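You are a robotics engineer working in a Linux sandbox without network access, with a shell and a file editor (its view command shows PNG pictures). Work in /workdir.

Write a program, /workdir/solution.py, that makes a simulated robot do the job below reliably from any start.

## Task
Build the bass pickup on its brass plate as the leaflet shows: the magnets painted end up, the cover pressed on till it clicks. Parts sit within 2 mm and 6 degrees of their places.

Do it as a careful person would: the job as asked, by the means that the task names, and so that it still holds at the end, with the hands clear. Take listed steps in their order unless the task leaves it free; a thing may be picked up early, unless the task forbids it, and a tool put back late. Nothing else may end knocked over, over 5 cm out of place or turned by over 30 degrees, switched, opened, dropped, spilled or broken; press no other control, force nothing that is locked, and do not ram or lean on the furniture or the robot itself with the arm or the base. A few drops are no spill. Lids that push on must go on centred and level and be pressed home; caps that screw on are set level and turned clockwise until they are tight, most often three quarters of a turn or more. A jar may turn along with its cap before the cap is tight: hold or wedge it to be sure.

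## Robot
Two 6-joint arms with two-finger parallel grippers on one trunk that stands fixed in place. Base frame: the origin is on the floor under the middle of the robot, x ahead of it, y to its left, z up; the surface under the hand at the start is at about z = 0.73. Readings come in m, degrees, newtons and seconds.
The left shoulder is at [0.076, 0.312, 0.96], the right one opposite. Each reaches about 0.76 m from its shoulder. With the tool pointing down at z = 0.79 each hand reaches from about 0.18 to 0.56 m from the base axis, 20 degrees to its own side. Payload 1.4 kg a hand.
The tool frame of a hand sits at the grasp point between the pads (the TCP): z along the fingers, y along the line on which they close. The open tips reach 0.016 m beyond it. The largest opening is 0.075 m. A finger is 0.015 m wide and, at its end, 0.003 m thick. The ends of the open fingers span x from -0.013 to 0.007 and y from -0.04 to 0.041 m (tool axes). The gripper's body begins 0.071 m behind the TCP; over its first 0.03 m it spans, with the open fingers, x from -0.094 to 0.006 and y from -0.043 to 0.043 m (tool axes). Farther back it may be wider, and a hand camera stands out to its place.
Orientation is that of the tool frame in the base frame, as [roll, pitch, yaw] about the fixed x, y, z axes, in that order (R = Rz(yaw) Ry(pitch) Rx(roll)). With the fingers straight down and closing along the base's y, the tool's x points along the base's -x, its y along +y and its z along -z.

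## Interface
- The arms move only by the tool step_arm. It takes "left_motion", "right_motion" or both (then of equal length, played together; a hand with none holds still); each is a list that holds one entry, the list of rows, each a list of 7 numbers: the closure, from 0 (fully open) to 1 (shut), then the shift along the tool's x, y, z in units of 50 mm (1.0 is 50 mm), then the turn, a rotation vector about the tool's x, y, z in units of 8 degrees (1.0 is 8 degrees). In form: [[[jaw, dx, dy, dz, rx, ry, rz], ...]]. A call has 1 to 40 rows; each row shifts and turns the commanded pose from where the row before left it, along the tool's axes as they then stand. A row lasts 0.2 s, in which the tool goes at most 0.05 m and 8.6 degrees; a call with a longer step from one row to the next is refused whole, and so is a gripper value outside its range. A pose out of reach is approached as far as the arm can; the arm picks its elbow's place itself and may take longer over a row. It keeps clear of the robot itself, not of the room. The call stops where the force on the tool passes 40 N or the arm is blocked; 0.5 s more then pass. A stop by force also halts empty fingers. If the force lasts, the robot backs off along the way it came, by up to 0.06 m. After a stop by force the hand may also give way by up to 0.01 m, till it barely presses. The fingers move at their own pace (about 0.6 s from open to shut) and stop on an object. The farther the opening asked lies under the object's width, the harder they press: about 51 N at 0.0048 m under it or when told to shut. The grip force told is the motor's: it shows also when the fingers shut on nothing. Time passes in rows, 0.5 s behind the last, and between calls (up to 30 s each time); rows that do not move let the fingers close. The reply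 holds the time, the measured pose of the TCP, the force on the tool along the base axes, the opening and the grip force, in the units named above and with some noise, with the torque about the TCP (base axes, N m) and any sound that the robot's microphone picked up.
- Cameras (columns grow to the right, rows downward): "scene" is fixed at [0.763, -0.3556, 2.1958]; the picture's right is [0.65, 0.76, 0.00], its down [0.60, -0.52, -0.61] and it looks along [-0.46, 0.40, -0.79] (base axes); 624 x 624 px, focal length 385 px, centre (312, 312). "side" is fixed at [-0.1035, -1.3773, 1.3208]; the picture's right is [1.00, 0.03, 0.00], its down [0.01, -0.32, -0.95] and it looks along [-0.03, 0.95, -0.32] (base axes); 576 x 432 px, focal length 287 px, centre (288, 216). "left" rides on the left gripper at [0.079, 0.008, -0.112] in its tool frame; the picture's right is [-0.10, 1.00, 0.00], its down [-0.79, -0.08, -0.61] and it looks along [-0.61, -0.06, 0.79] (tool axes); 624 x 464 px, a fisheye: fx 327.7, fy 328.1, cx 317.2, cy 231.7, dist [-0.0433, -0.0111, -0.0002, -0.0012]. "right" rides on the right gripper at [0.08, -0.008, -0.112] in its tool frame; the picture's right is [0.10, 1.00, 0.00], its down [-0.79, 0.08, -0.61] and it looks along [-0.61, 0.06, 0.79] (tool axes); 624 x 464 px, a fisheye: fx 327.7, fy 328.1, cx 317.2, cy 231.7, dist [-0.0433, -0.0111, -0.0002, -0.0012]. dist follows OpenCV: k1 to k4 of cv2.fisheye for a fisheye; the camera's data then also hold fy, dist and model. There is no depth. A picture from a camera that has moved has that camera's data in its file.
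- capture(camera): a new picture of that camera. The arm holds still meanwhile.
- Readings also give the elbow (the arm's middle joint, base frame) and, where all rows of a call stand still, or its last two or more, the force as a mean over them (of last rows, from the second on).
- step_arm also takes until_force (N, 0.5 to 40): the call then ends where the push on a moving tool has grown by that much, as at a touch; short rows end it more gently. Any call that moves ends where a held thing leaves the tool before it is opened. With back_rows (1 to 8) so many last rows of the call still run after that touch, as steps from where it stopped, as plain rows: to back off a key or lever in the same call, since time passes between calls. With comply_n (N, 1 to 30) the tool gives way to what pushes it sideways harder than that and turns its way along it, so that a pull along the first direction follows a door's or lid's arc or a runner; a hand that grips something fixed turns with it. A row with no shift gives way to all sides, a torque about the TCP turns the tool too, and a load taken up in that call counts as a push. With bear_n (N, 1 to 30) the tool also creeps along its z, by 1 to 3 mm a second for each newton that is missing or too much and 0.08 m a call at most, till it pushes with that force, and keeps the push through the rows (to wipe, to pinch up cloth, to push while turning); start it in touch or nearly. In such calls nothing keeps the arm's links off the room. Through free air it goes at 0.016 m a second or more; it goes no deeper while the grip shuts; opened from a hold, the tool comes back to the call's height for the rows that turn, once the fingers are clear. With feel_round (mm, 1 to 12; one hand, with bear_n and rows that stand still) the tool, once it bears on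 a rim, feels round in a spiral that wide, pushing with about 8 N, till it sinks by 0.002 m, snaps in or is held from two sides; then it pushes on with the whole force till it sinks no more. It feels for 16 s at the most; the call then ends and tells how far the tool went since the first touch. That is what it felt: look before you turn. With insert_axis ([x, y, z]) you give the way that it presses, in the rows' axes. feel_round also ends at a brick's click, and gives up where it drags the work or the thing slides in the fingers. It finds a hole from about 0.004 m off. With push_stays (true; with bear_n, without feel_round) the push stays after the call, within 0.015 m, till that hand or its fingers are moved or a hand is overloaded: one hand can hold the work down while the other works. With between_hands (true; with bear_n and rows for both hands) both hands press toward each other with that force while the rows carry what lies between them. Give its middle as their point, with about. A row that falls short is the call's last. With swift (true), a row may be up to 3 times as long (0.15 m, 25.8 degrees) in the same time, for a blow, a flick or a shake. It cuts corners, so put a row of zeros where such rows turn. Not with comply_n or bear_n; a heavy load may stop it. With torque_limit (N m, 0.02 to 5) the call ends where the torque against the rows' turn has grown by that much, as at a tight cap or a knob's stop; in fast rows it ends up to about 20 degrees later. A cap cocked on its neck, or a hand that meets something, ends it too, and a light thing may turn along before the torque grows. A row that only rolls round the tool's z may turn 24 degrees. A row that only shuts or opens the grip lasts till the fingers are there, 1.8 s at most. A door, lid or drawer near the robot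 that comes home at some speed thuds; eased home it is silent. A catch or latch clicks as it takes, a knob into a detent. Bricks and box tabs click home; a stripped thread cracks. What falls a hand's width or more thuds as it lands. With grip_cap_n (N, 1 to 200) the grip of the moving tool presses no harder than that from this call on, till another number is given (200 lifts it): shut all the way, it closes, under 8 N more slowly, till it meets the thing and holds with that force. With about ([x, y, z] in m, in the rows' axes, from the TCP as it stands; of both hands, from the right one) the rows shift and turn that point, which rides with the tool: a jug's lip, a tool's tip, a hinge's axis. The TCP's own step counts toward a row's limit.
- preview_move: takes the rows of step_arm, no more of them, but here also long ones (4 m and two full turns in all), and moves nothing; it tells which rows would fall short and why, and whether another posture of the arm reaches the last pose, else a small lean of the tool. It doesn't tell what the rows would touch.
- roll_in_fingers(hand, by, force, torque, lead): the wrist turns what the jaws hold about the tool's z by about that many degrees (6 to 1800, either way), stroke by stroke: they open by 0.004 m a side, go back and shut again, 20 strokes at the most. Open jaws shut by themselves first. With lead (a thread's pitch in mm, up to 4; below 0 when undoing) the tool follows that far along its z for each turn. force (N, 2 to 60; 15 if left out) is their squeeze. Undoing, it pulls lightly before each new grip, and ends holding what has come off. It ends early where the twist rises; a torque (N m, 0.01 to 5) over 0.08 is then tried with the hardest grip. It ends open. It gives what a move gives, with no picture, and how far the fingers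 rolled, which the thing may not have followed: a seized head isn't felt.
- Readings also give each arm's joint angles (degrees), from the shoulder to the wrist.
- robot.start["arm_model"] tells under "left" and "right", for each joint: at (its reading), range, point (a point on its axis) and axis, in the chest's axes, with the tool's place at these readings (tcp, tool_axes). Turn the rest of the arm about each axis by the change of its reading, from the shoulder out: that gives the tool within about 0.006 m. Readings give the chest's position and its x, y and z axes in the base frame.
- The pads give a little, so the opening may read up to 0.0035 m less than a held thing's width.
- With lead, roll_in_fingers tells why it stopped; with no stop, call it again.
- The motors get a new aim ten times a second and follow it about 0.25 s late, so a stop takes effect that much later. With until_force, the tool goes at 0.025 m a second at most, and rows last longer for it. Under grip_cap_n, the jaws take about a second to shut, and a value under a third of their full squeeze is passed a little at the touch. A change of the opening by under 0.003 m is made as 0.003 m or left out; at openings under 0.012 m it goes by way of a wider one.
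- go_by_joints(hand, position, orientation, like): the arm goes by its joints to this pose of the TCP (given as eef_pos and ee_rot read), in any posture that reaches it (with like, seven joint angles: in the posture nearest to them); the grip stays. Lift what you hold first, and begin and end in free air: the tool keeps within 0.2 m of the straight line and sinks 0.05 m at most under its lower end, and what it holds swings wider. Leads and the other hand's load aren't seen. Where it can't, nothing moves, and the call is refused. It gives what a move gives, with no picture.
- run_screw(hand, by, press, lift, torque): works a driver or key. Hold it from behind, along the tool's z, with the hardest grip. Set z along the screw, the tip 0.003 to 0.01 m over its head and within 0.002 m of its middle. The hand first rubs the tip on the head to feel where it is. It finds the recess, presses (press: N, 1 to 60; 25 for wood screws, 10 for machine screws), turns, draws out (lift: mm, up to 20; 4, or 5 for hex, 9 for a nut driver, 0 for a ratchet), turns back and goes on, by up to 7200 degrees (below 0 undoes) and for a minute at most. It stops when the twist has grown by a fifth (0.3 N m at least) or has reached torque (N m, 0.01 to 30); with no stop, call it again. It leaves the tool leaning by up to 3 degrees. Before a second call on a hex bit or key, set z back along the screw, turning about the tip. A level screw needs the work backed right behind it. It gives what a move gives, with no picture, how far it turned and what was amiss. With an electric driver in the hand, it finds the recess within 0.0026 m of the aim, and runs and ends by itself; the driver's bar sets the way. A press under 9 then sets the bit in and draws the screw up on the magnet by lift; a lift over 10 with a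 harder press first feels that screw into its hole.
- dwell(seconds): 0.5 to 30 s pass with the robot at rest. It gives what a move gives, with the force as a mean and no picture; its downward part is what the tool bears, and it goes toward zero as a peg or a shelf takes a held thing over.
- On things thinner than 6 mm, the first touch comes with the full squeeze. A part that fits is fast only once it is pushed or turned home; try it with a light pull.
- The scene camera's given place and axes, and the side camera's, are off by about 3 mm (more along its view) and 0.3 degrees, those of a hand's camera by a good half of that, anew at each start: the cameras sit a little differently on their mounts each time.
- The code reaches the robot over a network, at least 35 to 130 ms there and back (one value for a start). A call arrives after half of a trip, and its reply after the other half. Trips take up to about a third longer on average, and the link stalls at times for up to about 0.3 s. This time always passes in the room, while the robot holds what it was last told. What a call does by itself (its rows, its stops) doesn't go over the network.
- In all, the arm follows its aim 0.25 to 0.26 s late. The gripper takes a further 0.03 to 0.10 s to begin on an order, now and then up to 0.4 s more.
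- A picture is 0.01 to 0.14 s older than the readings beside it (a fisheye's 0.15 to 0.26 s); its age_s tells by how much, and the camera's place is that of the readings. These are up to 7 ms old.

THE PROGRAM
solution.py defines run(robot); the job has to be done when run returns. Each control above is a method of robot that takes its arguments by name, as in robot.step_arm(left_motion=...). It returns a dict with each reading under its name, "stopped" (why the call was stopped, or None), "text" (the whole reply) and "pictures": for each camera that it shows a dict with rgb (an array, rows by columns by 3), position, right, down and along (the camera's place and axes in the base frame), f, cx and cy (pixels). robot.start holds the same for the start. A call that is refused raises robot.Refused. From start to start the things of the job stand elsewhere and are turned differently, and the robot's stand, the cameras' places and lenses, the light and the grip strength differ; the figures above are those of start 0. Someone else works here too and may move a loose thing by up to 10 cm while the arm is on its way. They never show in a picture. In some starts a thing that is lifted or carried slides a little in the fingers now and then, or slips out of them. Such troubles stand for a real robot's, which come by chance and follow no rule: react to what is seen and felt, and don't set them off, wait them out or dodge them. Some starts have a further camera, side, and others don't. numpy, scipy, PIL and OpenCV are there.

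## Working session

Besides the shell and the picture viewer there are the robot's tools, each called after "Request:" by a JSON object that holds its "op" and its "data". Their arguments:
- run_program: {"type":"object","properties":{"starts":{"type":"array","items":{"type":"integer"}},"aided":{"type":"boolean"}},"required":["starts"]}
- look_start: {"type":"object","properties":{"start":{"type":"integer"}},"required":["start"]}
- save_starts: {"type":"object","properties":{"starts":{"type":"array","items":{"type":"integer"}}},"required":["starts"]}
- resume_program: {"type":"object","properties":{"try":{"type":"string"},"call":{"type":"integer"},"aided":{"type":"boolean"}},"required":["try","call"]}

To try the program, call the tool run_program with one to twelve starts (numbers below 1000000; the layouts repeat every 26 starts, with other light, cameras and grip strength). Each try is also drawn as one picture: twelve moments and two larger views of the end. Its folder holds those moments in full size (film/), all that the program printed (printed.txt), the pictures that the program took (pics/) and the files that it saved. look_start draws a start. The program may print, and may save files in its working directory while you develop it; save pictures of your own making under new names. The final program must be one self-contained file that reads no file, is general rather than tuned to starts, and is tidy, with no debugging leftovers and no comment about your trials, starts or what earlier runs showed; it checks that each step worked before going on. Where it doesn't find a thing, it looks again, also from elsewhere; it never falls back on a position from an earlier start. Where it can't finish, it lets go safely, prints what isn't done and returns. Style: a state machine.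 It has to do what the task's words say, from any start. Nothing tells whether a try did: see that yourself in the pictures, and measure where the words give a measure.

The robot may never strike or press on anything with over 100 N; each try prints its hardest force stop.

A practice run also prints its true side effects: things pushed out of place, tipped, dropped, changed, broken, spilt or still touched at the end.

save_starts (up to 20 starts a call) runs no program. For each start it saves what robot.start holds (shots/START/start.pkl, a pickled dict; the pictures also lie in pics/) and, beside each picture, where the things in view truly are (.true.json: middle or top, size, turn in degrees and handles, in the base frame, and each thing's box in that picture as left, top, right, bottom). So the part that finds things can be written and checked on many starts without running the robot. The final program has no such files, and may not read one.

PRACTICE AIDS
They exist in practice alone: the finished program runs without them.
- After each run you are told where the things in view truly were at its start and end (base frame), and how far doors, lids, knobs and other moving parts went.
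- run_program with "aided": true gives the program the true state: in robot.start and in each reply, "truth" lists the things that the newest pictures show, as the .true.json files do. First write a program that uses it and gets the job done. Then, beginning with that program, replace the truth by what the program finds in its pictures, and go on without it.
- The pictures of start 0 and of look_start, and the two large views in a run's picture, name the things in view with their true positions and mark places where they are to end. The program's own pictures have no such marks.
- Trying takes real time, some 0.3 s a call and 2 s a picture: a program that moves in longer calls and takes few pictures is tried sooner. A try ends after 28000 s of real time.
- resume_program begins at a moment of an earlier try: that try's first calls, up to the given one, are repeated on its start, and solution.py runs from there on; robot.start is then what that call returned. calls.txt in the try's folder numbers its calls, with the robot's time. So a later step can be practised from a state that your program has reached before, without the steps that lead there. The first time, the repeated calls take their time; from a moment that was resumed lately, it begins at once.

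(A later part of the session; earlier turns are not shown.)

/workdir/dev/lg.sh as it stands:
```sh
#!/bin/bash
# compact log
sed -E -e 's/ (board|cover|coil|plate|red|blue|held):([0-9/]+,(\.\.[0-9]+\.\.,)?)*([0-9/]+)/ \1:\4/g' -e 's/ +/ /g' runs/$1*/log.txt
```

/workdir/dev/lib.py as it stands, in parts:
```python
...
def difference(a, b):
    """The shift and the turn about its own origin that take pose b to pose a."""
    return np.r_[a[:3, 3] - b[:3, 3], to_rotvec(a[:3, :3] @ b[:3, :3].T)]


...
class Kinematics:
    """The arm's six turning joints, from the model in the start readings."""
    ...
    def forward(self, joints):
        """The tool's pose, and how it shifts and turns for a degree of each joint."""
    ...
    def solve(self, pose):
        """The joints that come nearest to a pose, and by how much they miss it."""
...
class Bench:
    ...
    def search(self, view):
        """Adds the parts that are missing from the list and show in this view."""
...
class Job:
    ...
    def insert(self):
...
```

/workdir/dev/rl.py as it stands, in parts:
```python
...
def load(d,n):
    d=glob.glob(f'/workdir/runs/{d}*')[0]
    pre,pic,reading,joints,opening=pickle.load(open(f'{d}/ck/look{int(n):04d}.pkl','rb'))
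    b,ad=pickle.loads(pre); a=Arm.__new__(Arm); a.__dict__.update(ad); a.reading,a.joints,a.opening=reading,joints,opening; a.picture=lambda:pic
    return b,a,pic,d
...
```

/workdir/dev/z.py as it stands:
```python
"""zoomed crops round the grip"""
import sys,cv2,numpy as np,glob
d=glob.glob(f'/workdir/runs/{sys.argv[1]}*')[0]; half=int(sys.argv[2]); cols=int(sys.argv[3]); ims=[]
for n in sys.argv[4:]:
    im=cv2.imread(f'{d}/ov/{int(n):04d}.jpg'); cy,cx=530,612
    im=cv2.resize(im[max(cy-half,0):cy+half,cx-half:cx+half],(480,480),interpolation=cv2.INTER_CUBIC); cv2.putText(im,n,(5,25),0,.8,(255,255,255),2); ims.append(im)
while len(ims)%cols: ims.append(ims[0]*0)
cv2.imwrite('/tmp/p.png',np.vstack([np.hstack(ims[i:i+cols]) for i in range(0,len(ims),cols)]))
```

```bash
cd /workdir && cat > /tmp/a.py <<'E'
import re,sys,numpy as np
for s in (9,0,1,4,11,6):
    pitch=None; last=None; n=0
    for l in open(f'runs/012_start{s}/log.txt'):
        m=re.search(r'approach (\w+) (\w+).*pitch (-?\d+)',l)
        if m: pitch=int(m[3]); print(s,m[1],m[2],pitch); n=0
        m=re.search(r'look (\d+).* op ([\d.]+) .*load \w+\(.*\) \[(.*?)\]',l)
        if m: last=(m[1],np.array(m[3].split(),float),m[2])
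        if l.startswith('  IN') and n<2:
            n+=1
            x,y,z=last[1]; p=np.radians(abs(pitch))
            d=((x+3.5) if pitch<0 else (6-x))*np.sin(p)-(z-16)*np.cos(p)
            print('    ',last[0],last[1],'op',last[2],'depth %.1f'%d,l.strip()[:70])
E
python3 /tmp/a.py
```

```text
9 right coil -24
     48 [ 3.42 -0.04  8.17] op 21.0 depth 10.0 IN False coil off [ 0.28  0.34  4.05  0.09 -0.19  0.08] F [ 0.6 -0.6 -
     51 [ 3.45 -0.04  8.2 ] op 21.0 depth 10.0 IN True coil off [0.02 0.41 1.11 1.39 0.01 0.74] F [-2.9 -0.7  5.8]
9 right coil -24
     122 [ 8.49  0.2  19.43] op 34.7 depth 1.7 IN True coil off [ 1.36 -0.94  4.28 -0.13 -0.11 -0.21] F [-0.5  0.4  0
     122 [ 8.49  0.2  19.43] op 34.7 depth 1.7 IN True coil off [ 1.36 -0.94  4.28 -0.13 -0.11 -0.21] F [-0.5  0.4  0
9 right coil -24
     184 [8.340e+00 1.000e-02 1.727e+01] op 21.0 depth 3.7 IN False coil off [ 0.3   0.44  6.3   0.34 -0.43 -0.04] F [-0.3 -0.4  
     187 [8.350e+00 1.000e-02 1.726e+01] op 21.0 depth 3.7 IN False coil off [ 0.7   0.33  6.21  3.3  -3.12 -0.6 ] F [-0.4 -3.8  
0 right coil 28
     48 [-0.39 -0.27  8.66] op 20.7 depth 9.5 IN True coil off [ 0.28 -0.49  0.32 -0.07  0.08  0.14] F [0.  0.1 1. ]
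     48 [-0.39 -0.27  8.66] op 20.7 depth 9.5 IN True coil off [ 0.28 -0.49  0.32 -0.07  0.08  0.14] F [0.  0.1 1. ]
1 right coil 28
     58 [-0.5  -0.11  9.62] op 20.9 depth 8.7 IN False coil off [-0.07 -0.41  2.36  0.18 -0.13 -0.23] F [-1.9 -0.5 -
     61 [-0.43 -0.12  9.49] op 20.9 depth 8.8 IN True coil off [ 0.18 -0.57  0.86  0.17 -0.43  0.07] F [ 2.1  1.3 -0
4 right coil 28
4 right coil 28
     58 [-1.11 -0.02 11.68] op 20.6 depth 7.2 IN False coil off [ 1.99  2.12  5.36  0.25 -0.24 -0.05] F [ 0.3 -0.2  
     61 [-1.15 -0.08 10.94] op 20.6 depth 7.8 IN False coil off [ 3.79  1.5   6.14 -0.41 -5.37  0.86] F [-1.1 -1.3  
11 right coil -24
     50 [2.48 0.05 9.02] op 20.9 depth 8.8 IN True coil off [-0.01  0.28  0.82 -0.22 -0.16 -0.01] F [-1.5 -0.2  0
     50 [2.48 0.05 9.02] op 20.9 depth 8.8 IN True coil off [-0.01  0.28  0.82 -0.22 -0.16 -0.01] F [-1.5 -0.2  0
11 left coil -24
     99 [-0.5  -0.05 13.58] op 20.7 depth 3.4 IN False coil off [ 0.92 -1.13  6.61 -0.1  -0.16 -0.23] F [-1.3  1.   
     102 [-0.46 -0.06 13.5 ] op 20.7 depth 3.5 IN False coil off [ 1.63 -2.    6.55 -0.58 -0.26 -0.  ] F [ 1.4 -0.1  
11 right coil -24
     262 [-0.08  0.57 13.42] op 21.1 depth 3.7 IN False coil off [ 0.06 -0.83  4.92 -0.09  0.32 -0.39] F [ 0.4 -0.2  
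     265 [ 0.11  0.44 13.49] op 21.1 depth 3.8 IN False coil off [ 0.85  0.43  4.64  2.71 -2.95 -0.53] F [-0.8 -0.8  
11 left red 28
     319 [-0.31 -0.09  8.91] op 8.2 depth 9.2 IN False red off [ 8.8  -4.55 13.35 -0.22 -0.78  0.73] F [0.4 0.5 2.3]
     322 [-0.38 -0.09  8.67] op 8.0 depth 9.5 IN False red off [13.51 -7.42 13.95 -3.93 -7.73 -0.35] F [ 0.7 -1.1  7
11 left red 28
     376 [-1.3  -0.38  9.31] op 8.2 depth 9.3 IN True red off [ 1.01 -0.67  7.6  -0.07 -0.05  0.03] F [-0.7  0.7  0.
     376 [-1.3  -0.38  9.31] op 8.2 depth 9.3 IN True red off [ 1.01 -0.67  7.6  -0.07 -0.05  0.03] F [-0.7  0.7  0.
11 left red -24
     415 [ 2.93 -0.41  9.83] op 8.2 depth 8.3 IN False red off [ 5.19 -0.47 12.69 -0.68 -0.46  0.02] F [-1.2 -0.4  1
     418 [ 2.78 -0.38  9.24] op 8.2 depth 8.7 IN False red off [ 8.35 -3.87 13.61 -7.27 -5.04  0.53] F [-0.6 -0.8  6
6 right coil -24
     46 [19.11 -0.21 14.44] op 20.9 depth 10.6 IN True coil off [-0.33  0.05  0.6   0.28 -0.22  0.01] F [-3.  -1.2 -0
     46 [19.11 -0.21 14.44] op 20.9 depth 10.6 IN True coil off [-0.33  0.05  0.6   0.28 -0.22  0.01] F [-3.  -1.2 -0
6 left coil 36
     97 [ 2.78 -0.2  13.69] op 20.5 depth 3.8 IN False coil off [ 0.28 -0.32  5.12 -0.05  0.19  0.06] F [-0.9  1.1 -
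     100 [ 2.73 -0.2  13.44] op 20.5 depth 4.0 IN False coil off [ 1.16 -1.14  4.82  0.03 -1.27  0.39] F [-1.   1.2  
6 left red -24
     173 [ 2.39 -0.61 10.02] op 8.3 depth 7.9 IN False red off [ 0.21  0.63 12.73  0.47 -0.31 -0.34] F [-3.1  1.2  2
     176 [ 2.37 -0.6  10.1 ] op 8.3 depth 7.8 IN True red off [-0.02 -0.13  5.27  0.55 -0.27 -0.55] F [1.2 0.1 2. ]
6 left red -24
     212 [ 1.5  -0.3   7.13] op 8.0 depth 10.1 IN True red off [ 0.05  0.25  7.53 -0.16  0.29  0.33] F [ 1.  -0.5  1.
     212 [ 1.5  -0.3   7.13] op 8.0 depth 10.1 IN True red off [ 0.05  0.25  7.53 -0.16  0.29  0.33] F [ 1.  -0.5  1.
6 left red -24
     246 [ 1.67 -0.23 10.56] op 8.3 depth 7.1 IN True red off [-4.21 -0.22  7.02  0.64  0.74 -0.37] F [0.9 1.6 0.7]
     246 [ 1.67 -0.23 10.56] op 8.3 depth 7.1 IN True red off [-4.21 -0.22  7.02  0.64  0.74 -0.37] F [0.9 1.6 0.7]
6 left red -24
     283 [2.97 0.12 9.69] op 8.3 depth 8.4 IN False red off [ 2.16 -3.37 13.9  -0.49  0.02 -0.26] F [-1.1  1.1  3
     286 [2.97 0.12 9.69] op 8.3 depth 8.4 IN False red off [ 3.43 -6.49 13.96 -6.   -2.84 -0.91] F [-0.3  0.2  6
6 left blue -24
     373 [ 4.48 -0.59 10.66] op 8.3 depth 8.1 IN False blue off [-58.53  86.96  12.69 -14.24  -0.54  59.44] F [-0.1 
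     376 [ 4.48 -0.59 10.66] op 8.3 depth 8.1 IN True blue off [-56.48  85.    -7.66 -16.07  -4.79  57.54] F [ 0.3 -
6 left blue -24
     407 [ 3.1  -0.2  10.74] op 8.3 depth 7.5 IN False blue off [-1.15  3.19 14.04 -1.01  0.14  0.48] F [0.5 0.  3.2
     410 [ 3.1  -0.2  10.74] op 8.3 depth 7.5 IN False blue off [ 1.96  1.42 13.95 -1.89 -0.36  0.69] F [2.  0.9 2.7
```

```bash
cd /workdir && dev/lg.sh 012_start11 | sed -n '/STATE 380/,/STATE 4[4-9]/p' | cut -c1-210 | head -42; python3 dev/z.py 012_start11 130 4 99 262 319 376 398 412 415 427
```

```text
STATE 380 t490 choose 
 parts plate(0.2 0.1 2.7 y0.0 t0.0) cover(-59.4 -236.6 15.9 y14.4 t9.8) coil(10.8 -0.2 16.8 y0.4 t0.4)* coil(-11.4 0.3 16.8 y0.1 t1.1)* leaflet 179.9 magnets 8
STATE 380 t490 approach left red(24.0 83.0 19.5 y-0.0 t0.0) pitch -24 open 24 spin -140
 look 385 l ok corr [ 3.33 -4.85 -2.8 0.05 -0.49 -0.04] op 23.1 board:282/293 cover:2/90 plate:45/51 
 look 388 l ok corr [-0.39 -1.27 0.08 -0. 0.09 -0.12] op 23.1 board:277/282 cover:7/118 plate:45/52 
STATE 388 t504 grasp 
 settle 1 True [ 1.05 0.01 -1.48 -0.07 -0.23 0.27] aim-read [ 3.5 -1.8 2.6] F [-3.8 3.3 0.6]
 settle 1 True [-0.27 -0.17 0.52 -0.06 0.3 -0.02] aim-read [ 4. -2.4 3.1] F [ 1.8 -0.9 2.3]
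 look 394 l ok corr [ 0.27 0.07 -0.59 -0.06 -0. -0.11] op 8.2 board:246/249 cover:0/30 plate:28/36 
STATE 395 t511 carry 
 look 398 l ok corr [-0.6 -0.73 -0.52 0.05 0.03 0.02] op 8.2 board:270/273 held:12/14 cover:8/123 coil:71/75 plate:26/33 load red(22.8 84.2 49.2 y-0.1 t0.5) [ 2.93 -0.41 9.83] 
 look 401 l ok corr [-2.83 -1.3 1.4 -0.1 -0.09 -0.19] op 8.0 board:231/233 held:8/14 coil:90/90 plate:38/39 load red(-19.3 -9.1 50.8 y-140.5 t0.8) [ 2.93 -0.41 9.83] UNSEEN 
STATE 401 t522 insert 
 settle 1 True [-0.87 0.66 -0.72 0.02 0.15 -0.15] aim-read [ 3.9 -0.7 2.7] F [-1.8 1.2 0.6]
 look 405 l ok corr [-0.66 0.69 0.19 0.03 -0.04 0.02] op 8.0 board:228/228 held:7/14 coil:72/72 plate:47/54 load red(-8.5 -8.8 40.1 y-139.8 t0.2) [ 2.93 -0.41 9.83] UNSEEN 
 settle 5 False [ 0.07 0.91 -1.18 0.08 0.06 0.1 ] aim-read [ 4.3 -0.8 2.6] F [ 3.9 -1.9 -0.4]
 look 412 l ok corr [ 0.49 1.6 -0.36 -0.05 0.04 0.22] op 8.2 board:227/227 held:8/14 coil:74/75 plate:48/54 load red(-8.3 -8.2 38.5 y-139.9 t0.1) [ 2.93 -0.41 9.83] UNSEEN 
 LINED red h 14.0 aside [2.48 0.34] off [ 2.9 0.93 16.33 -0.13 -0.02 0.09]
 look 415 l ok corr [ 0.21 0.21 0.85 -0.01 -0.01 -0.01] op 8.2 board:224/224 held:9/14 coil:75/75 plate:48/52 load red(-6.2 -9.5 34.9 y-139.9 t0.8) [ 2.93 -0.41 9.83] UNSEEN 
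 IN False red off [ 5.19 -0.47 12.69 -0.68 -0.46 0.02] F [-1.2 -0.4 1.7]
 TEXT 416 None ['the left tool went since the first touch: [-0.0004, 0.0001, -0.0003]']
 SEEK feel 18.6
 look 418 l ok corr [-0.5 -1.81 2.68 -0.54 -0.28 -0.06] op 8.2 board:224/224 held:10/14 coil:60/73 plate:46/50 load red(-4.1 -11.4 35.5 y-139.5 t8.8) [ 2.78 -0.38 9.24] 
 IN False red off [ 8.35 -3.87 13.61 -7.27 -5.04 0.53] F [-0.6 -0.8 6.9]
 settle 2 False [ 3.72 -4.16 4.3 -1.44 -1.27 -0.09] aim-read [ 8. -7.9 19.7] F [-3.5 1.5 3.9]
 look 424 l ok corr [ 1.32 1.65 0.65 0.18 -0.05 0.26] op 8.2 board:231/231 held:9/14 coil:78/78 plate:45/48 load red(-13.3 -4.1 35.0 y-139.7 t2.0) [ 2.78 -0.37 9.59] 
 settle 0 False [ 1.45 -4.74 2.47 -1.63 -1.22 -0.52] aim-read [ 8. -7.9 19.7] F [-1.2 1.6 4.4]
 look 426 l ok corr [-0.02 -0.05 0.02 0.02 -0.01 -0.01] op 8.2 board:231/231 held:10/14 coil:78/78 plate:45/48 load red(-13.4 -4.1 35.1 y-139.7 t2.0) [ 2.74 -0.35 9.55] 
 LINED red h 14.0 aside [0 0] off [-1.97 5.54 12.92 1.65 1.21 0.49]
 look 429 l ok corr [ 0.32 0.36 0.61 -0.21 0.11 0.05] op 8.2 board:229/229 held:10/14 coil:79/79 plate:45/51 load red(-13.3 -4.1 35.0 y-140.0 t1.4) [ 2.73 -0.36 9.55] 
 IN False red off [-1.96 5.2 12.88 0.46 1.28 0.17] F [ 0.6 -0.2 5.3]
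 TEXT 430 None ['the left tool went since the first touch: [0.0001, -0.0001, -0.0002]']
 SEEK feel 16.9
 look 432 l ok corr [ 1.24 -0.36 0.85 -0.2 -0.01 0. ] op 8.2 board:229/229 held:13/14 coil:78/78 plate:46/52 load red(-13.3 -4.5 34.7 y-140.8 t1.7) [ 2.7 -0.37 9.87] 
 IN False red off [-1.82 4.5 12.53 -1.48 0.88 -0.82] F [-0.8 0.6 6.5]
 settle 3 False [ 1.34 -2.23 2.33 -0.68 -0.26 -0.17] aim-read [ 4.1 -7.9 19.8] F [ 4.9 -0.4 3.1]
 look 439 l ok corr [-0.78 0.55 -2.06 0.32 0.07 -0.08] op 8.2 board:228/228 held:12/14 coil:74/76 plate:44/50 load red(-14.0 -6.5 34.5 y-139.9 t1.1) [ 2.6 -0.33 10.03] 
 settle 1 False [ 2.22 -2.69 2.86 -0.83 -0.47 -0.04] aim-read [ 5.7 -9.6 21.8] F [-0.5 0.6 2.8]
 look 442 l ok corr [ 0.14 -0.02 -0.24 0. 0.02 0.04] op 8.2 board:227/227 held:13/14 coil:75/76 plate:43/48 load red(-14.0 -6.8 34.5 y-139.9 t1.0) [ 2.58 -0.34 9.98] 
 LINED red h 14.0 aside [0 0] off [-2.29 3.11 12.35 0.83 0.49 -0.01]
 look 445 l ok corr [ 0.07 0.16 0.93 -0.11 0.05 -0.03] op 8.2 board:227/227 held:10/14 coil:73/75 plate:46/48 load red(-13.6 -7.4 34.5 y-139.8 t0.6) [ 2.52 -0.39 9.88] 
 IN False red off [-2. 2.42 12.37 0.22 0.58 0.06] F [-1.4 0.8 4.5][ WARN:0@0.049] global loadsave.cpp:275 findDecoder imread_('/workdir/runs/012_start11/ov/0427.jpg'): can't open/read file: check file path/integrity
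Traceback (most recent call last):
  File "/workdir/dev/z.py", line 6, in <module>
    im=cv2.resize(im[max(cy-half,0):cy+half,cx-half:cx+half],(480,480),interpolation=cv2.INTER_CUBIC); cv2.putText(im,n,(5,25),0,.8,(255,255,255),2); ims.append(im)
                  ~~^^^^^^^^^^^^^^^^^^^^^^^^^^^^^^^^^^^^^^^^
TypeError: 'NoneType' object is not subscriptable
```

View /tmp/p.png

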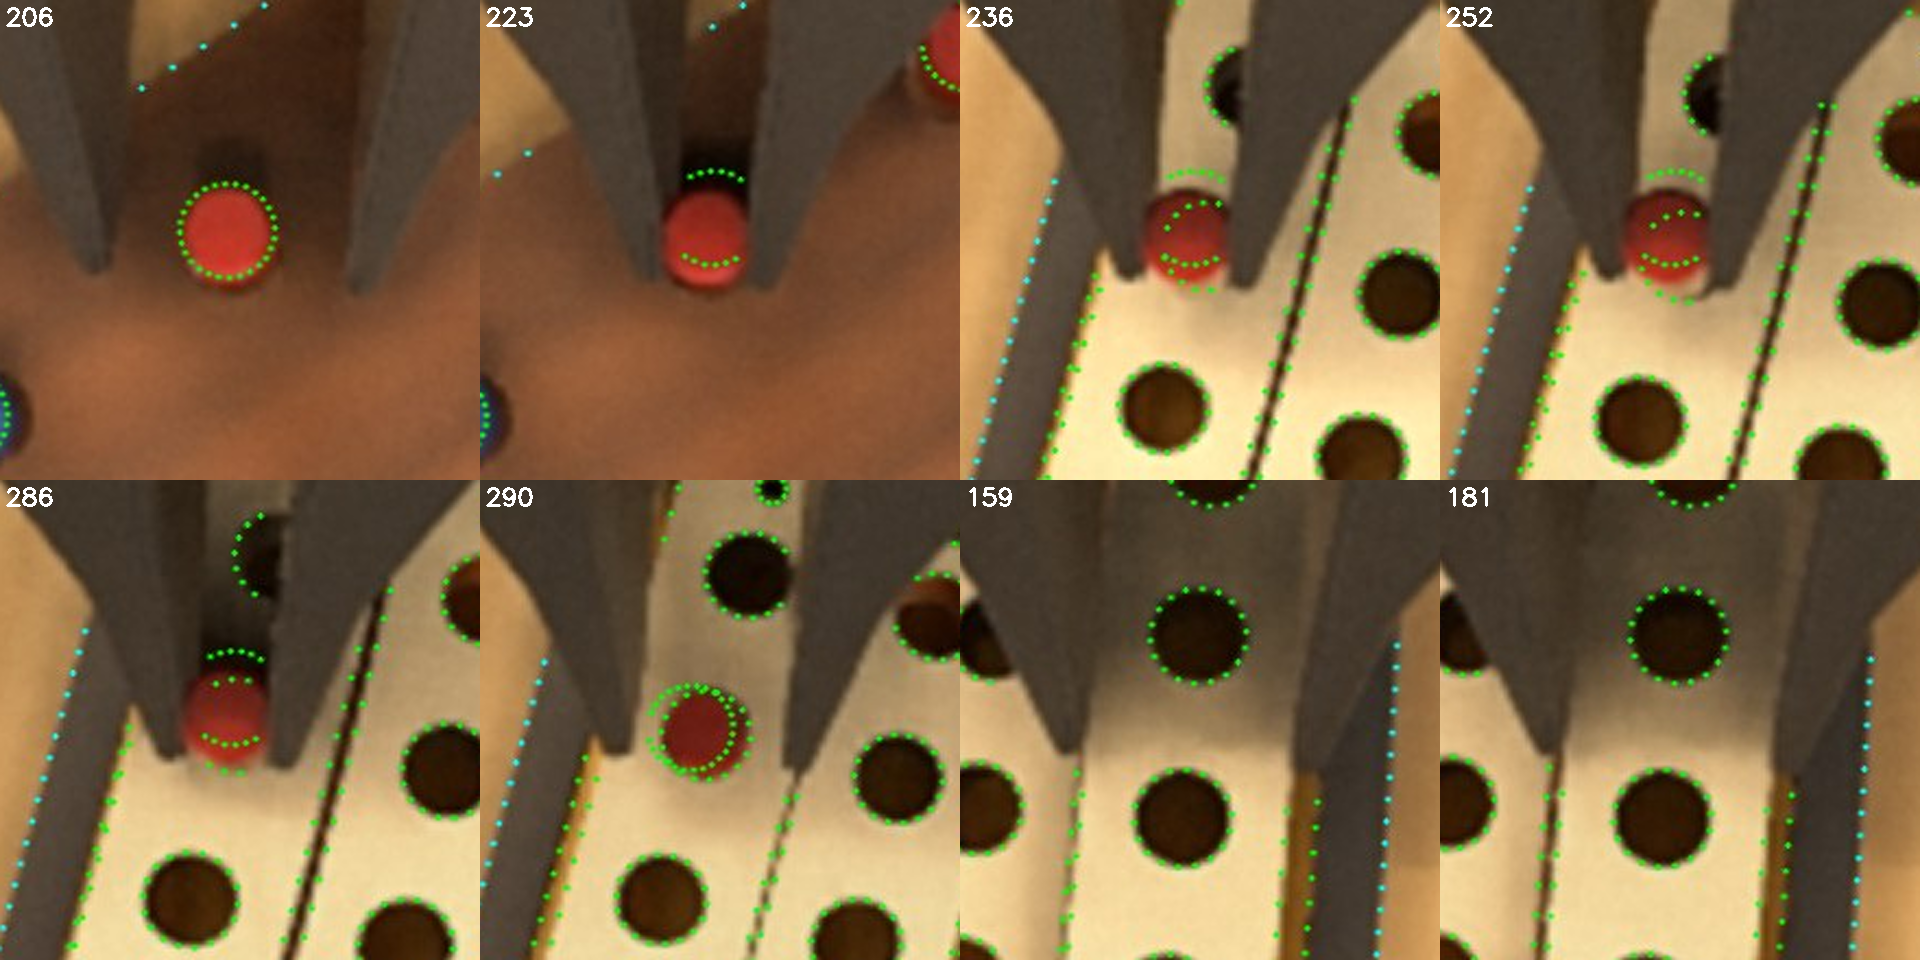

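```bash
cd /workdir && cat dev/mv.py; cat > dev/j1.py <<'E'
import sys,pickle,glob; sys.path.insert(0,'/workdir/dev')
from lib import *
np.set_printoptions(precision=2,suppress=True,linewidth=200)
def moves(d):
    f=open(d+'/moves.pkl','rb'); out=[]
    while True:
        try: out.append(pickle.load(f))
        except EOFError: return out
def ik(K,pose,q):
    q=q.copy()
    for _ in range(6):
        p,J=K.forward(q); q+=np.linalg.solve(J,difference(pose,p))
    return q
def table(d):
    s=int(d.split('start')[1]); st=pickle.load(open(f'/workdir/shots/{s%26}/start.pkl','rb'))
    K={x:Kinematics(st,x) for x in ('left','right')}; out=[]
    for m in moves(d):
        if m[0]!='move': continue
        _,side,n,t,aim,rd,q,F,op=m[:9]
        qr=ik(K[side],rd,q); out.append(dict(side=side,n=n,t=t,qc=ik(K[side],aim,qr),q=qr,q0=q,F=F,op=op,aim=aim,rd=rd,K=K[side]))
    return out
if __name__=='__main__':
    T=table(glob.glob('/workdir/runs/'+sys.argv[1])[0]); p=None
    for r in T:
        if p and int(sys.argv[2])<=r['n']<=int(sys.argv[3]):
            print(r['n'],'dc',r['qc']-p['qc'],'dq',r['q']-p['q'],'e',r['qc']-r['q'],'F',r['F'],'q-q0',np.abs(r['q']-r['q0']).max().round(2))
        p=r
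E
python3 dev/j1.py 009_start9 1 2 2>&1 | tail -1; python3 dev/j1.py 012_start9 58 100 | sed 's/  */ /g'
```

```text
import sys,pickle,glob; sys.path.insert(0,'/workdir/dev')
from lib import *
np.set_printoptions(precision=2,suppress=True,linewidth=220)
def moves(d):
    d=glob.glob(f'/workdir/runs/{d}*')[0]; f=open(d+'/moves.pkl','rb'); out=[]
    while 1:
        try: out.append(pickle.load(f))
        except Exception: break
    s=int(d.split('start')[-1]); st=pickle.load(open(f'/workdir/shots/{s%26}/start.pkl','rb'))
    return out,{x:Kinematics(st,x) for x in ('left','right')}
if __name__=='__main__':
    M,K=moves(sys.argv[1]); a,b=map(int,sys.argv[2:4])
    for m in M:
        if a<=m[2]<=b and m[0]=='move':
            _,side,n,t,aim,rd,j,F,op=m; qa,e=K[side].solve(aim); qr,_=K[side].solve(rd)
            print(n,'%.1f'%t,'q',qr,'aim-q',qa-qr,'d',(aim-rd)[:3,3].round(1),'F',F,'%.1f'%e if e>.1 else '')
    print(K[side].low,K[side].high)
FileNotFoundError: [Errno 2] No such file or directory: '/workdir/runs/009_start9/moves.pkl'
58 dc [ 0. 0. -0. -0. -0. 0.] dq [-0.03 0.18 -0.31 0.35 0.02 -0.12] e [-0.34 -0.88 -1.5 2.14 -1.44 -0.85] F [-3.1 -1.5 0.9] q-q0 0.07
59 dc [ 0. -0. 0. 0. 0. 0.] dq [-0.03 -0.02 -0.03 0.04 -0.01 -0.03] e [-0.32 -0.86 -1.47 2.09 -1.43 -0.82] F [-1.1 -1.7 -1.4] q-q0 0.1
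61 dc [-0.42 3.06 1.42 -4.78 -1.1 -0.82] dq [-0.3 3.04 1.37 -5.09 -0.75 -0.82] e [-0.44 -0.84 -1.42 2.41 -1.78 -0.81] F [ 0.9 -0.9 0.1] q-q0 0.14
62 dc [ 0. 0. 0. -0. 0. 0.] dq [ 0.04 -0.07 0.17 -0.22 0.08 -0.02] e [-0.49 -0.78 -1.59 2.62 -1.86 -0.79] F [-0.7 0.1 0.2] q-q0 0.08
64 dc [-0.26 0.58 -0.34 0.21 -0.26 -0.07] dq [-0.38 0.56 -0.45 0.41 -0.65 -0.15] e [-0.37 -0.75 -1.49 2.42 -1.47 -0.72] F [3.2 1.2 0.2] q-q0 0.06
65 dc [-0.04 1.82 0.23 -1.84 0.22 0.03] dq [-0. 2.15 -0.01 -1.75 0.35 -0.26] e [-0.41 -1.08 -1.25 2.33 -1.6 -0.43] F [ 2.2 0.5 -0.7] q-q0 0.09
66 dc [-0.03 -0.14 0.05 -0.02 -0.08 0.18] dq [-0.05 0.01 -0.15 0.2 -0.05 0.36] e [-0.39 -1.23 -1.05 2.11 -1.63 -0.61] F [-0.4 -1. 0.3] q-q0 0.09
67 dc [ 0. -0.15 0.14 -0.13 -0.05 -0.04] dq [-0.13 -0.04 0.1 -0.24 0.04 -0.2 ] e [-0.26 -1.33 -1.01 2.21 -1.73 -0.45] F [ 0.7 0. -0.1] q-q0 0.09
68 dc [ 0.07 -0.11 0.06 0.02 -0.08 0.07] dq [ 0.09 0.02 0.03 -0.02 0.02 0.1 ] e [-0.28 -1.47 -0.99 2.25 -1.83 -0.48] F [ 0.8 0.1 -0.1] q-q0 0.08
69 dc [ 0.02 -0.13 0.05 0.03 -0.09 0.02] dq [-0.03 -0.23 0.4 -0.01 -0.39 -0.01] e [-0.23 -1.37 -1.34 2.29 -1.54 -0.45] F [0.9 0.5 0.1] q-q0 0.09
70 dc [0. 0. 0. 0. 0. 0.] dq [ 0.01 -0.07 -0.08 0.26 -0.05 0.25] e [-0.25 -1.3 -1.26 2.03 -1.49 -0.7 ] F [ 1.2 -0.3 0. ] q-q0 0.17
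71 dc [-0. 0. -0. 0. 0. -0.] dq [ 0.05 -0.02 0.12 -0.12 -0.01 -0.06] e [-0.29 -1.28 -1.39 2.16 -1.48 -0.64] F [ 0.3 0.4 -0.4] q-q0 0.07
73 dc [ 0. -0. 0. -0. -0. 0.] dq [ 0.11 0.02 0.18 -0.4 -0.05 -0.07] e [-0.4 -1.3 -1.56 2.56 -1.43 -0.57] F [-2.4 -0.5 0.6] q-q0 0.08
74 dc [ 0.08 0.06 -0.39 0.71 0.48 -0.11] dq [ 0.06 -0.12 -0.1 0.44 0.35 0. ] e [-0.37 -1.12 -1.85 2.83 -1.31 -0.69] F [-0.6 -0.4 -1. ] q-q0 0.12
75 dc [ 0.05 0.13 -0.32 0.43 0.27 -0.12] dq [-0.08 0.01 -0.45 0.81 0.38 -0.06] e [-0.24 -1. -1.72 2.45 -1.42 -0.75] F [-0.8 0. 0.7] q-q0 0.06
76 dc [ 0.1 0.12 -0.03 -0.05 0.04 -0.07] dq [ 0.1 0.03 -0.16 0.06 -0.01 0.06] e [-0.24 -0.91 -1.6 2.34 -1.37 -0.88] F [-0.7 -0.4 -0.2] q-q0 0.07
77 dc [ 0.04 0.09 0.06 -0.09 0.05 -0.11] dq [ 0.05 0.2 -0.2 -0.03 0.28 -0.18] e [-0.25 -1.02 -1.34 2.29 -1.61 -0.81] F [-0.7 -0.1 -0.6] q-q0 0.1
78 dc [ 0. 0. 0. -0. 0. 0.] dq [-0.09 0.02 0.04 -0.07 -0.11 -0.07] e [-0.16 -1.04 -1.38 2.36 -1.49 -0.74] F [ 0.5 -0.7 0.1] q-q0 0.06
79 dc [ 0. 0. 0. -0. 0. 0.] dq [ 0. -0.02 0.04 -0.02 0. 0. ] e [-0.16 -1.02 -1.42 2.38 -1.49 -0.75] F [ 0.4 0. -0.3] q-q0 0.07
81 dc [-0. -0. 0. 0. -0. -0.] dq [ 0. 0.03 -0.13 0.11 0. 0. ] e [-0.17 -1.05 -1.29 2.27 -1.49 -0.75] F [ 0. -1.1 0.2] q-q0 0.09
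82 dc [ 0.14 -0.06 0.4 -0.39 0.08 -0. ] dq [ 0.08 0.04 0.01 -0.01 0.02 0.08] e [-0.1 -1.14 -0.89 1.89 -1.43 -0.83] F [-1.4 -0.3 0.6] q-q0 0.08
83 dc [ 0.09 -0.08 0.39 -0.37 0.07 -0.05] dq [ 0.1 -0.02 0.66 -0.79 0.04 -0.34] e [-0.11 -1.2 -1.17 2.31 -1.4 -0.55] F [ 0.1 0.2 -1.1] q-q0 0.07
84 dc [ 0.03 -0.06 -0.02 0.09 0.04 0.15] dq [0. 0. 0. 0. 0. 0.] e [-0.08 -1.26 -1.19 2.4 -1.36 -0.39] F [1.8 0.8 0.9] q-q0 0.07
85 dc [ 0.03 -0.06 -0.02 0.09 0.04 0.15] dq [ 0.02 -0.05 0.47 0.03 0.01 0.2 ] e [-0.07 -1.27 -1.68 2.46 -1.33 -0.44] F [-2. -1. 0.] q-q0 0.09
86 dc [ 0. 0. 0. -0. -0. -0.] dq [-0.01 -0.04 -0.3 0.53 -0.07 -0.01] e [-0.06 -1.24 -1.38 1.93 -1.26 -0.43] F [-0.8 0.2 -0.3] q-q0 0.1
87 dc [0. 0. 0. 0. 0. 0.] dq [0. 0. 0. 0. 0. 0.] e [-0.06 -1.24 -1.38 1.93 -1.26 -0.43] F [-1. -0.6 -0.1] q-q0 0.1
89 dc [ 0. 0. -0. 0. 0. 0.] dq [ 0.01 -0.01 -0.03 -0.07 -0.02 -0.02] e [-0.08 -1.23 -1.35 1.99 -1.24 -0.4 ] F [ 0.6 -0.6 0.3] q-q0 0.11
90 dc [-0.12 -0.58 0.67 -0.48 -0.22 -0.35] dq [-0.03 -0.15 0.38 -0.41 0.05 -0.2 ] e [-0.16 -1.65 -1.06 1.92 -1.5 -0.55] F [ 3.5 1.9 -0.7] q-q0 0.15
91 dc [-0.1 -0.47 0.43 -0.23 -0.25 -0.23] dq [-0.26 -0.6 0.5 -0.28 -0.31 -0.18] e [ 0. -1.53 -1.13 1.97 -1.45 -0.6 ] F [ 4.3 2.5 -0.8] q-q0 0.09
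92 dc [ 0.06 -0.12 0.14 -0.06 -0.06 -0.12] dq [ 0.2 -0.09 0.24 -0.22 -0.01 0.07] e [-0.14 -1.56 -1.23 2.13 -1.51 -0.79] F [ 1.8 0.6 -0.3] q-q0 0.04
93 dc [-0.07 -0.06 -0.01 0.06 -0.06 -0.17] dq [-0.15 -0.16 0.13 -0.21 -0.1 -0.4 ] e [-0.06 -1.46 -1.38 2.4 -1.47 -0.56] F [ 3. 1.8 -1.9] q-q0 0.12
94 dc [-0. 0. -0. 0. 0. -0.] dq [ 0.19 -0.05 -0.16 0.35 0.04 0.13] e [-0.25 -1.42 -1.21 2.05 -1.51 -0.69] F [0.9 0.5 0.1] q-q0 0.08
95 dc [ 0. -0. 0. -0. -0. 0.] dq [-0.02 0.02 0.07 -0.1 -0. -0.02] e [-0.23 -1.44 -1.28 2.15 -1.51 -0.67] F [ 0.5 0.5 -0.7] q-q0 0.06
97 dc [ 0. 0. -0. 0. 0. 0.] dq [-0.01 -0.04 0.17 -0.24 -0.03 -0.05] e [-0.22 -1.4 -1.45 2.39 -1.48 -0.62] F [-0.1 0.3 -0.1] q-q0 0.06
98 dc [-0. -1.4 -0.42 1.82 -0.01 -0. ] dq [ 0.06 -1.28 -0.12 1.38 -0.01 -0.04] e [-0.28 -1.52 -1.75 2.83 -1.48 -0.58] F [-2.6 -1.3 0. ] q-q0 0.11
99 dc [-0. -2.54 -1.2 3.74 -0. -0. ] dq [ 0.06 -2.7 -0.61 3.67 -0.01 0.2 ] e [-0.34 -1.35 -2.35 2.89 -1.48 -0.78] F [-1. -0.3 -0.5] q-q0 0.12
100 dc [-0. 0. 0. -0. 0. -0.] dq [ 0.02 -0.02 0.05 -0.13 -0.02 -0.02] e [-0.37 -1.33 -2.4 3.02 -1.45 -0.76] F [0.1 0.5 0. ] q-q0 0.07
```

```bash
cd /workdir && cat > dev/j2.py <<'E'
from j1 import *
runs={'012_start9':48,'012_start0':99,'012_start1':99,'012_start4':58,'012_start11':156,'012_start6':97,'011_start1':999,'011_start13':999,'011_start6':999}
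R=[]
for d,nmax in runs.items():
    T=[r for r in table('/workdir/runs/'+d) if r['n']<=nmax]; prev={}
    for r in T:
        p=prev.get(r['side']); prev[r['side']]=r
        if p: R.append(dict(r,d=d,dc=r['qc']-p['qc'],dq=r['q']-p['q'],e=r['qc']-r['q'],e0=p['qc']-p['q'],dt=r['t']-p['t'],dx=(r['rd']-p['rd'])[:3,3],pdc=p.get('dc',np.zeros(6)))); r['dc']=R[-1]['dc']
pickle.dump([{k:v for k,v in r.items() if k!='K'} for r in R],open('/tmp/R.pkl','wb'))
still=[r for r in R if np.abs(r['dc']).max()<0.01]
print(len(R),len(still))
for name,S in (('after move',[r for r in still if np.abs(r['pdc']).max()>0.01]),('after still',[r for r in still if np.abs(r['pdc']).max()<=0.01])):
    print(name,len(S),'dq rms',np.sqrt(np.mean([r['dq']**2 for r in S],0)),'dx pct',np.percentile([norm(r['dx']) for r in S],[10,50,90,99]))
for r in [r for r in R if r['d']=='012_start1'][12:60]:
    print(r['n'],'%.1f'%r['dt'],'dc',r['dc'],'dq',r['dq'],'e',r['e'],'dx',r['dx'].round(1))
E
cd dev; python3 j2.py | sed 's/  */ /g'
```

```text
611 233
after move 180 dq rms [0.05 0.1 0.16 0.14 0.08 0.07] dx pct [0. 0.22 1.19 2.77]
after still 53 dq rms [0.05 0.2 0.42 0.23 0.14 0.05] dx pct [0. 0.2 1.3 3.11]
20 0.9 dc [ 0. -0. 0. -0. 0. 0.] dq [-0.01 -0.07 -0.05 0.12 -0.02 0.17] e [ 0.02 -0.45 0.15 0.01 -0.08 0.23] dx [0. 0.1 0.6]
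21 1.1 dc [-0. 0. -0. 0. 0. -0.] dq [ 0. -0.02 0.03 -0.01 0. 0. ] e [ 0.02 -0.44 0.12 0.03 -0.08 0.22] dx [-0.1 0. 0. ]
23 1.7 dc [ 0.81 5.38 1.4 -7.19 0.49 0.93] dq [ 0.47 4.56 1.45 -6.96 0.19 0.83] e [ 0.36 0.38 0.06 -0.21 0.22 0.32] dx [ 4.1 3.9 -31.1]
24 1.0 dc [ 0. 0. 0. -0. 0. 0.] dq [ 0.02 0.03 -0.05 0.04 -0.03 -0.07] e [ 0.34 0.35 0.11 -0.24 0.26 0.4 ] dx [0.1 0.2 0. ]
26 0.9 dc [ 0.4 0.91 0.08 -0.67 0.47 0.13] dq [ 0.44 0.95 0.15 -0.4 0.46 0.22] e [ 0.3 0.31 0.05 -0.51 0.27 0.31] dx [-2.9 1.8 -7. ]
27 0.8 dc [ 0.14 0.33 -0. -0.43 0.2 0. ] dq [ 0.22 0.38 0.11 -0.71 0.37 0.05] e [ 0.21 0.26 -0.07 -0.23 0.1 0.26] dx [ 0.7 0.7 -2.5]
28 1.3 dc [ 0.02 2.02 0.19 -2.16 -0.04 -0.04] dq [ 0.06 2.1 0.13 -2.47 0.07 0.09] e [ 0.17 0.17 -0. 0.08 0. 0.14] dx [ 1.6 0.5 -12.7]
29 0.8 dc [-0.03 -0.06 0.05 0.18 -0.06 -0.07] dq [-0.2 -0.1 0.31 0.08 -0.27 -0.13] e [ 0.34 0.21 -0.26 0.17 0.22 0.19] dx [-2.1 -1. -0.6]
30 0.8 dc [ 0.1 0. -0.13 0.12 0.11 0.01] dq [0.16 0.03 0. 0.01 0.19 0.14] e [ 0.28 0.18 -0.4 0.29 0.14 0.06] dx [-0.3 0.7 -0.3]
31 0.8 dc [ 0. -0.01 -0.15 0.13 -0.01 -0.08] dq [0. 0. 0. 0. 0. 0.] e [ 0.28 0.17 -0.54 0.41 0.13 -0.02] dx [0. 0. 0.]
32 0.7 dc [-0.01 -0.01 -0.15 0.13 -0.01 -0.09] dq [ 0.05 0.12 -0.54 0.31 0.02 -0.3 ] e [ 0.22 0.04 -0.16 0.23 0.1 0.19] dx [2.2 0.3 1. ]
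33 1.6 dc [-0. -0. 0. 0. -0. -0.] dq [ 0.01 -0.01 -0.07 0.25 0.16 -0.01] e [ 0.21 0.05 -0.09 -0.02 -0.06 0.2 ] dx [-0.4 -0.4 0.1]
34 1.0 dc [0. 0. 0. 0. 0. 0.] dq [0. 0. 0. 0. 0. 0.] e [ 0.21 0.05 -0.09 -0.02 -0.06 0.2 ] dx [0. 0. 0.]
36 2.0 dc [-0.03 -1.82 -0.33 2.16 -0.01 -0.02] dq [-0.01 -1.14 -0.13 2. 0.04 -0.01] e [ 0.19 -0.62 -0.29 0.14 -0.11 0.2 ] dx [-3.1 -0.5 6.5]
37 1.4 dc [-0.11 -4.88 -1.71 6.64 -0.03 -0.07] dq [-0.02 -4.59 -1.96 6.58 -0.1 -0.02] e [ 0.1 -0.91 -0.03 0.19 -0.03 0.15] dx [ 1.6 0.3 34. ]
38 1.0 dc [-0. 0. -0. 0. 0. 0.] dq [-0.04 0.07 -0.15 0.09 -0.01 -0.03] e [ 0.14 -0.98 0.12 0.11 -0.02 0.18] dx [ 0.5 -0.2 0.1]
40 3.1 dc [ 22.95 32.67 -60.85 39.53 -14.81 -40.18] dq [ 22.91 31.42 -60.12 39.73 -14.65 -39.82] e [ 0.17 0.27 -0.62 -0.09 -0.18 -0.17] dx [ 35.3 229.9 3.6]
41 1.1 dc [-0. -0. 0. -0. -0. -0.] dq [ 0.02 0. 0.02 -0.03 0.01 0.03] e [ 0.15 0.26 -0.63 -0.06 -0.19 -0.2 ] dx [-0.1 0.2 -0.1]
43 1.5 dc [ 0.32 0.86 3.21 -4.78 -0.42 0.35] dq [ 0.26 1.6 1.43 -3.44 -0.21 -0.24] e [ 0.21 -0.47 1.14 -1.4 -0.4 0.39] dx [ 0.6 3.7 -19.5]
44 0.8 dc [ 0.04 -0.39 1.04 -0.83 -0.12 0.35] dq [ 0.16 -0.27 1.47 -1.59 -0.15 0.55] e [ 0.09 -0.59 0.71 -0.64 -0.37 0.18] dx [-1.5 1.6 -3.7]
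45 0.7 dc [-0.05 -0.24 0.17 0.11 -0.04 0.02] dq [-0.01 -0.26 0.92 -0.39 0.07 -0.02] e [ 0.05 -0.57 -0.03 -0.14 -0.48 0.23] dx [-1.8 -1.4 -1.9]
46 0.9 dc [-0.05 -0.08 -0.37 0.35 -0.09 0.03] dq [-0.19 0.17 -0.63 0.69 -0.03 -0.08] e [ 0.19 -0.83 0.22 -0.48 -0.54 0.34] dx [ 0.8 -1.5 1.1]
47 1.0 dc [ 0. -0. 0. -0. 0. 0.] dq [ 0.1 -0.31 0.48 -0.45 -0.2 0.28] e [ 0.09 -0.52 -0.26 -0.03 -0.34 0.06] dx [-0.7 1.5 0.8]
49 0.9 dc [ 0.02 -0.01 -0.11 -0.04 0.07 0.06] dq [-0.01 0.02 -0.03 0.02 -0. -0.02] e [ 0.13 -0.55 -0.34 -0.1 -0.27 0.14] dx [ 0.1 -0.1 0. ]
50 0.8 dc [ 0.03 -0.01 -0.1 -0.06 0.07 0.07] dq [ 0.02 0.15 -1.09 0.69 0.05 -0.05] e [ 0.14 -0.71 0.65 -0.84 -0.24 0.26] dx [2. 1.2 3.5]
51 0.8 dc [ 0.01 -0.1 0.55 -0.46 0.04 0.1 ] dq [-0.03 -0.06 0.17 -0.25 -0.03 0.03] e [ 0.18 -0.75 1.03 -1.05 -0.16 0.33] dx [ 0.4 0. -0.1]
52 0.7 dc [ 0.04 -0.06 0.44 -0.3 0.07 0.09] dq [ 0.05 -0.17 1.13 -0.83 0.04 -0.01] e [ 0.17 -0.64 0.33 -0.52 -0.13 0.42] dx [-1.8 -0.6 -3.5]
53 0.8 dc [ 0.01 0.04 -0.24 0.19 0.04 0.09] dq [-0.01 -0. 0.1 0.02 0.05 0.03] e [ 0.19 -0.59 -0.01 -0.35 -0.13 0.48] dx [-0.4 -0.5 -0.5]
54 1.0 dc [ 0. 0. -0. 0. 0. -0.] dq [-0.01 0.03 -0.06 0.03 -0. -0.01] e [ 0.2 -0.62 0.06 -0.38 -0.13 0.48] dx [0.1 0. 0. ]
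56 1.6 dc [ 0. 0.59 0.47 -1.06 0. 0. ] dq [-0.07 -0.01 0.96 -1.31 -0.01 0.08] e [ 0.27 -0.02 -0.44 -0.13 -0.12 0.4 ] dx [ 0.7 -0.3 -3.8]
57 1.1 dc [-0. -0. 0. -0. -0. -0.] dq [ 0.15 -0.09 0.05 0.03 0.01 0.05] e [ 0.12 0.07 -0.48 -0.15 -0.13 0.36] dx [-0.8 1.1 0.6]
59 7.3 dc [-0. -0. 0. -0. -0. -0.] dq [ 0.02 -0.06 0.43 -0.67 0.07 0.05] e [ 0.11 0.14 -0.92 0.51 -0.2 0.31] dx [ 0.6 0.3 -1.2]
60 1.0 dc [ 0. -0. 0. 0. 0. 0.] dq [-0.02 -0.04 0.17 -0.12 -0.01 -0.03] e [ 0.13 0.17 -1.08 0.63 -0.19 0.34] dx [-0.1 -0.3 -0.4]
62 1.1 dc [-0. 0. -0. 0. 0. 0.] dq [ 0.02 0.13 -0.27 0.29 0.03 -0.04] e [ 0.11 0.05 -0.81 0.34 -0.22 0.37] dx [-0.2 0. 0. ]
63 1.5 dc [-0.02 -1.7 -1.78 3.48 -0. -0.01] dq [-0.02 -0.93 -2.51 3.8 0. 0.1 ] e [ 0.11 -0.72 -0.08 0.02 -0.23 0.26] dx [ 0.2 -0.1 18.4]
64 1.1 dc [ 0. -0. 0. -0. 0. 0.] dq [ 0. 0.03 -0.12 0.09 0. 0. ] e [ 0.11 -0.74 0.04 -0.07 -0.23 0.25] dx [0.1 0.1 0.3]
```

```bash
cd /workdir/dev && cat > j3.py <<'E'
import pickle,numpy as np
from numpy.linalg import norm
np.set_printoptions(precision=2,suppress=True,linewidth=200)
R=pickle.load(open('/tmp/R.pkl','rb'))
for lo,hi in ((0,30),(30,40),(40,50),(50,60),(60,80),(80,140)):
    S=[r for r in R if lo<=r['q'][2]<hi and r['rd'][2,3]<830]
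    st=[r for r in S if np.abs(r['dc']).max()<0.01]
    if not st: continue
    big=[r for r in S if np.abs(r['dc']).max()>1.5]
    print(lo,hi,len(S),'still',len(st),np.percentile([norm(r['dx']) for r in st],[50,75,90]),'e sd',np.std([r['e'] for r in S],0),'e mean',np.mean([r['e'] for r in S],0))
# e after a clear move, by direction
for j in range(6):
    for sg in (1,-1):
        S=[r for r in R if r['dc'][j]*sg>1.0 and r['rd'][2,3]<830]
        print(j,sg,len(S),np.percentile([r['e'][j] for r in S],[10,25,50,75,90]))
for d in sorted({r['d'] for r in R}):
    for side in ('left','right'):
        S=[r for r in R if r['d']==d and r['side']==side and r['rd'][2,3]<830]
        if len(S)>10: print(d,side,len(S),'lo',np.percentile([r['e'] for r in S],5,axis=0),'hi',np.percentile([r['e'] for r in S],95,axis=0))
E
python3 j3.py; cat r2.py
```

```text
0 30 14 still 5 [0.59 1.17 3.01] e sd [ 0.06  6.45 14.65  8.1   0.15  0.09] e mean [ 0.14 -1.31  2.6  -1.47 -0.36 -0.08]
30 40 21 still 8 [0.39 1.01 2.16] e sd [0.08 0.41 0.78 0.56 0.2  0.08] e mean [ 0.07 -0.02 -0.21 -0.   -0.47  0.  ]
40 50 26 still 11 [0.36 0.52 0.71] e sd [0.11 0.33 0.55 0.41 0.18 0.22] e mean [ 0.04 -0.05 -0.01 -0.14 -0.04 -0.02]
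50 60 71 still 28 [0.45 1.38 1.7 ] e sd [0.09 0.41 0.56 0.47 0.26 0.18] e mean [ 0.06 -0.08 -0.18 -0.05 -0.19  0.11]
60 80 281 still 98 [0.16 0.46 0.89] e sd [0.11 0.32 0.55 0.4  0.26 0.17] e mean [ 0.03  0.23 -0.09 -0.07 -0.04  0.01]
80 140 120 still 45 [0.14 0.61 1.09] e sd [0.24 0.33 0.55 0.43 0.22 0.17] e mean [-0.06 -0.05  0.31 -0.26 -0.09  0.06]
0 1 19 [-0.02  0.06  0.1   0.17  0.2 ]
0 -1 6 [-0.28 -0.24 -0.12 -0.01  0.04]
1 1 47 [0.01 0.16 0.28 0.42 0.65]
1 -1 33 [-0.81 -0.69 -0.5  -0.37 -0.3 ]
2 1 20 [-0.49 -0.16  0.08  0.5   1.08]
2 -1 35 [-1.18 -0.9  -0.44 -0.09  0.26]
3 1 44 [-0.76 -0.28  0.09  0.32  0.59]
3 -1 66 [-0.91 -0.44 -0.17  0.1   0.27]
4 1 7 [-0.    0.1   0.21  0.26  0.37]
4 -1 16 [-0.32 -0.29 -0.2  -0.18 -0.11]
5 1 13 [-0.06  0.01  0.16  0.19  0.38]
5 -1 12 [-0.31 -0.23 -0.09 -0.02  0.02]
011_start1 left 39 lo [-0.03 -0.12 -0.21 -0.4  -0.33 -0.03] hi [0.17 0.46 0.8  0.33 0.2  0.53]
011_start1 right 40 lo [-0.33 -0.1  -0.38 -0.96  0.   -0.45] hi [ 0.09  0.66  0.96 -0.03  0.56  0.26]
011_start13 right 78 lo [-0.43 -0.45  0.31 -1.09 -0.46 -0.23] hi [ 0.02  0.22  1.31 -0.25 -0.04  0.17]
011_start6 left 78 lo [-0.04  0.05 -0.86 -0.27 -0.43 -0.23] hi [0.25 0.73 0.13 0.64 0.34 0.09]
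012_start0 right 29 lo [-0.13 -0.49 -1.01 -0.26 -0.25 -0.39] hi [0.14 0.49 0.14 0.65 0.25 0.2 ]
012_start1 right 37 lo [ 0.02 -0.84 -0.83 -0.88 -0.42 -0.05] hi [0.34 0.32 0.77 0.43 0.23 0.43]
012_start11 left 78 lo [-0.09 -0.53 -0.81 -0.69 -0.7  -0.17] hi [0.15 0.46 0.58 0.52 0.27 0.32]
012_start11 right 31 lo [-0.03 -0.68 -1.55 -0.55 -0.75 -0.1 ] hi [0.22 0.78 0.47 0.76 0.14 0.18]
012_start4 right 34 lo [-0.36 -0.56 -0.39 -0.86 -0.47 -0.23] hi [0.2  0.3  1.01 0.37 0.17 0.33]
012_start6 left 35 lo [-0.09 -0.38 -1.35 -0.39 -0.35 -0.31] hi [0.16 0.6  0.44 0.86 0.11 0.22]
012_start6 right 28 lo [-0.03 -0.58 -2.48 -0.37 -0.56 -0.18] hi [0.22 0.93 0.09 1.36 0.16 0.2 ]
012_start9 right 26 lo [-0.12 -0.77 -0.19 -0.74 -0.3  -0.17] hi [0.29 0.17 0.81 0.17 0.23 0.25]
def run(robot):
    job = drive(robot, lambda job, state: state.__name__ != 'find_kit')
    b, P = job.bench, job.planner; rng = np.random.default_rng(1); out = []
    part = Part('red', frame((24, 115, 19.5)))
    for pitch in (-24, 28):
        hold = grip_at(90, pitch, 9)
        opts = [(P.places(a, part, hold, frame((0, 0, 45))), i) for i, a in enumerate(job.arms)]
        (cost, spin, _), i = min([o for o in opts if o[0][0] < np.inf], key=lambda o: o[0][0]); arm = job.arms[i]
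        goal = flat(0, 0, 42, spin) @ hold
        job.travel(arm, raised(goal, 20)); arm.set_opening(10); b.look(arm)
        T = arm.reading_for(goal); K = arm.kinematics; q0 = K.solve(T)[0]; J = K.forward(q0)[1]
        def pose(dq): return T @ inv(K.forward(q0)[0]) @ K.forward(q0 + dq)[0]
        up = np.linalg.solve(J, [0, 0, 1, 0, 0, 0]); side = np.array([0.45, 0, 0, 0, 1.3, 1.0]) * np.where(up < 0, -1, 1)
        say('posture', arm.side, pitch, q0, 'up', up)
        profiles = dict(gentle=[(12, 1), (12, 1), (8, .6), (5, .3), (3, .1), (1.5, 0), (.5, 0), (0, 0)],
                        quick=[(12, 1), (12, 1), (6, .5), (0, 0)],
                        dither=[(10, 1), (-5, -.8), (5, .6), (-3, -.45), (2, .3), (-1, -.15), (0, 0)])
        for name, prof in profiles.items():
            for k in range(4):
                aims = rows_between(arm.aim, pose(up * 12 + rng.normal(size=6) * (.4, .3, .5, .5, 1, 1)), 20) + [pose(up * h + side * s) for h, s in prof]
                arm.play(aims); r0 = arm.reading
                v = b.look(arm); r1 = arm.reading; true = arm.world @ arm.pose
                arm.play([pose(-up * h) for h in (2, 4, 6)]); r2 = raised(arm.reading, 6)
                g = frame(GRIP_POINT)
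                say('R', name, difference(r0 @ g, T @ g)[:3], 'creep', difference(r1 @ g, r0 @ g)[:3], 'true', difference(arm.pose @ g, goal @ g)[:3], 'down', difference(r2 @ g, r1 @ g)[:3], 'q', K.solve(r1)[0] - q0)
```

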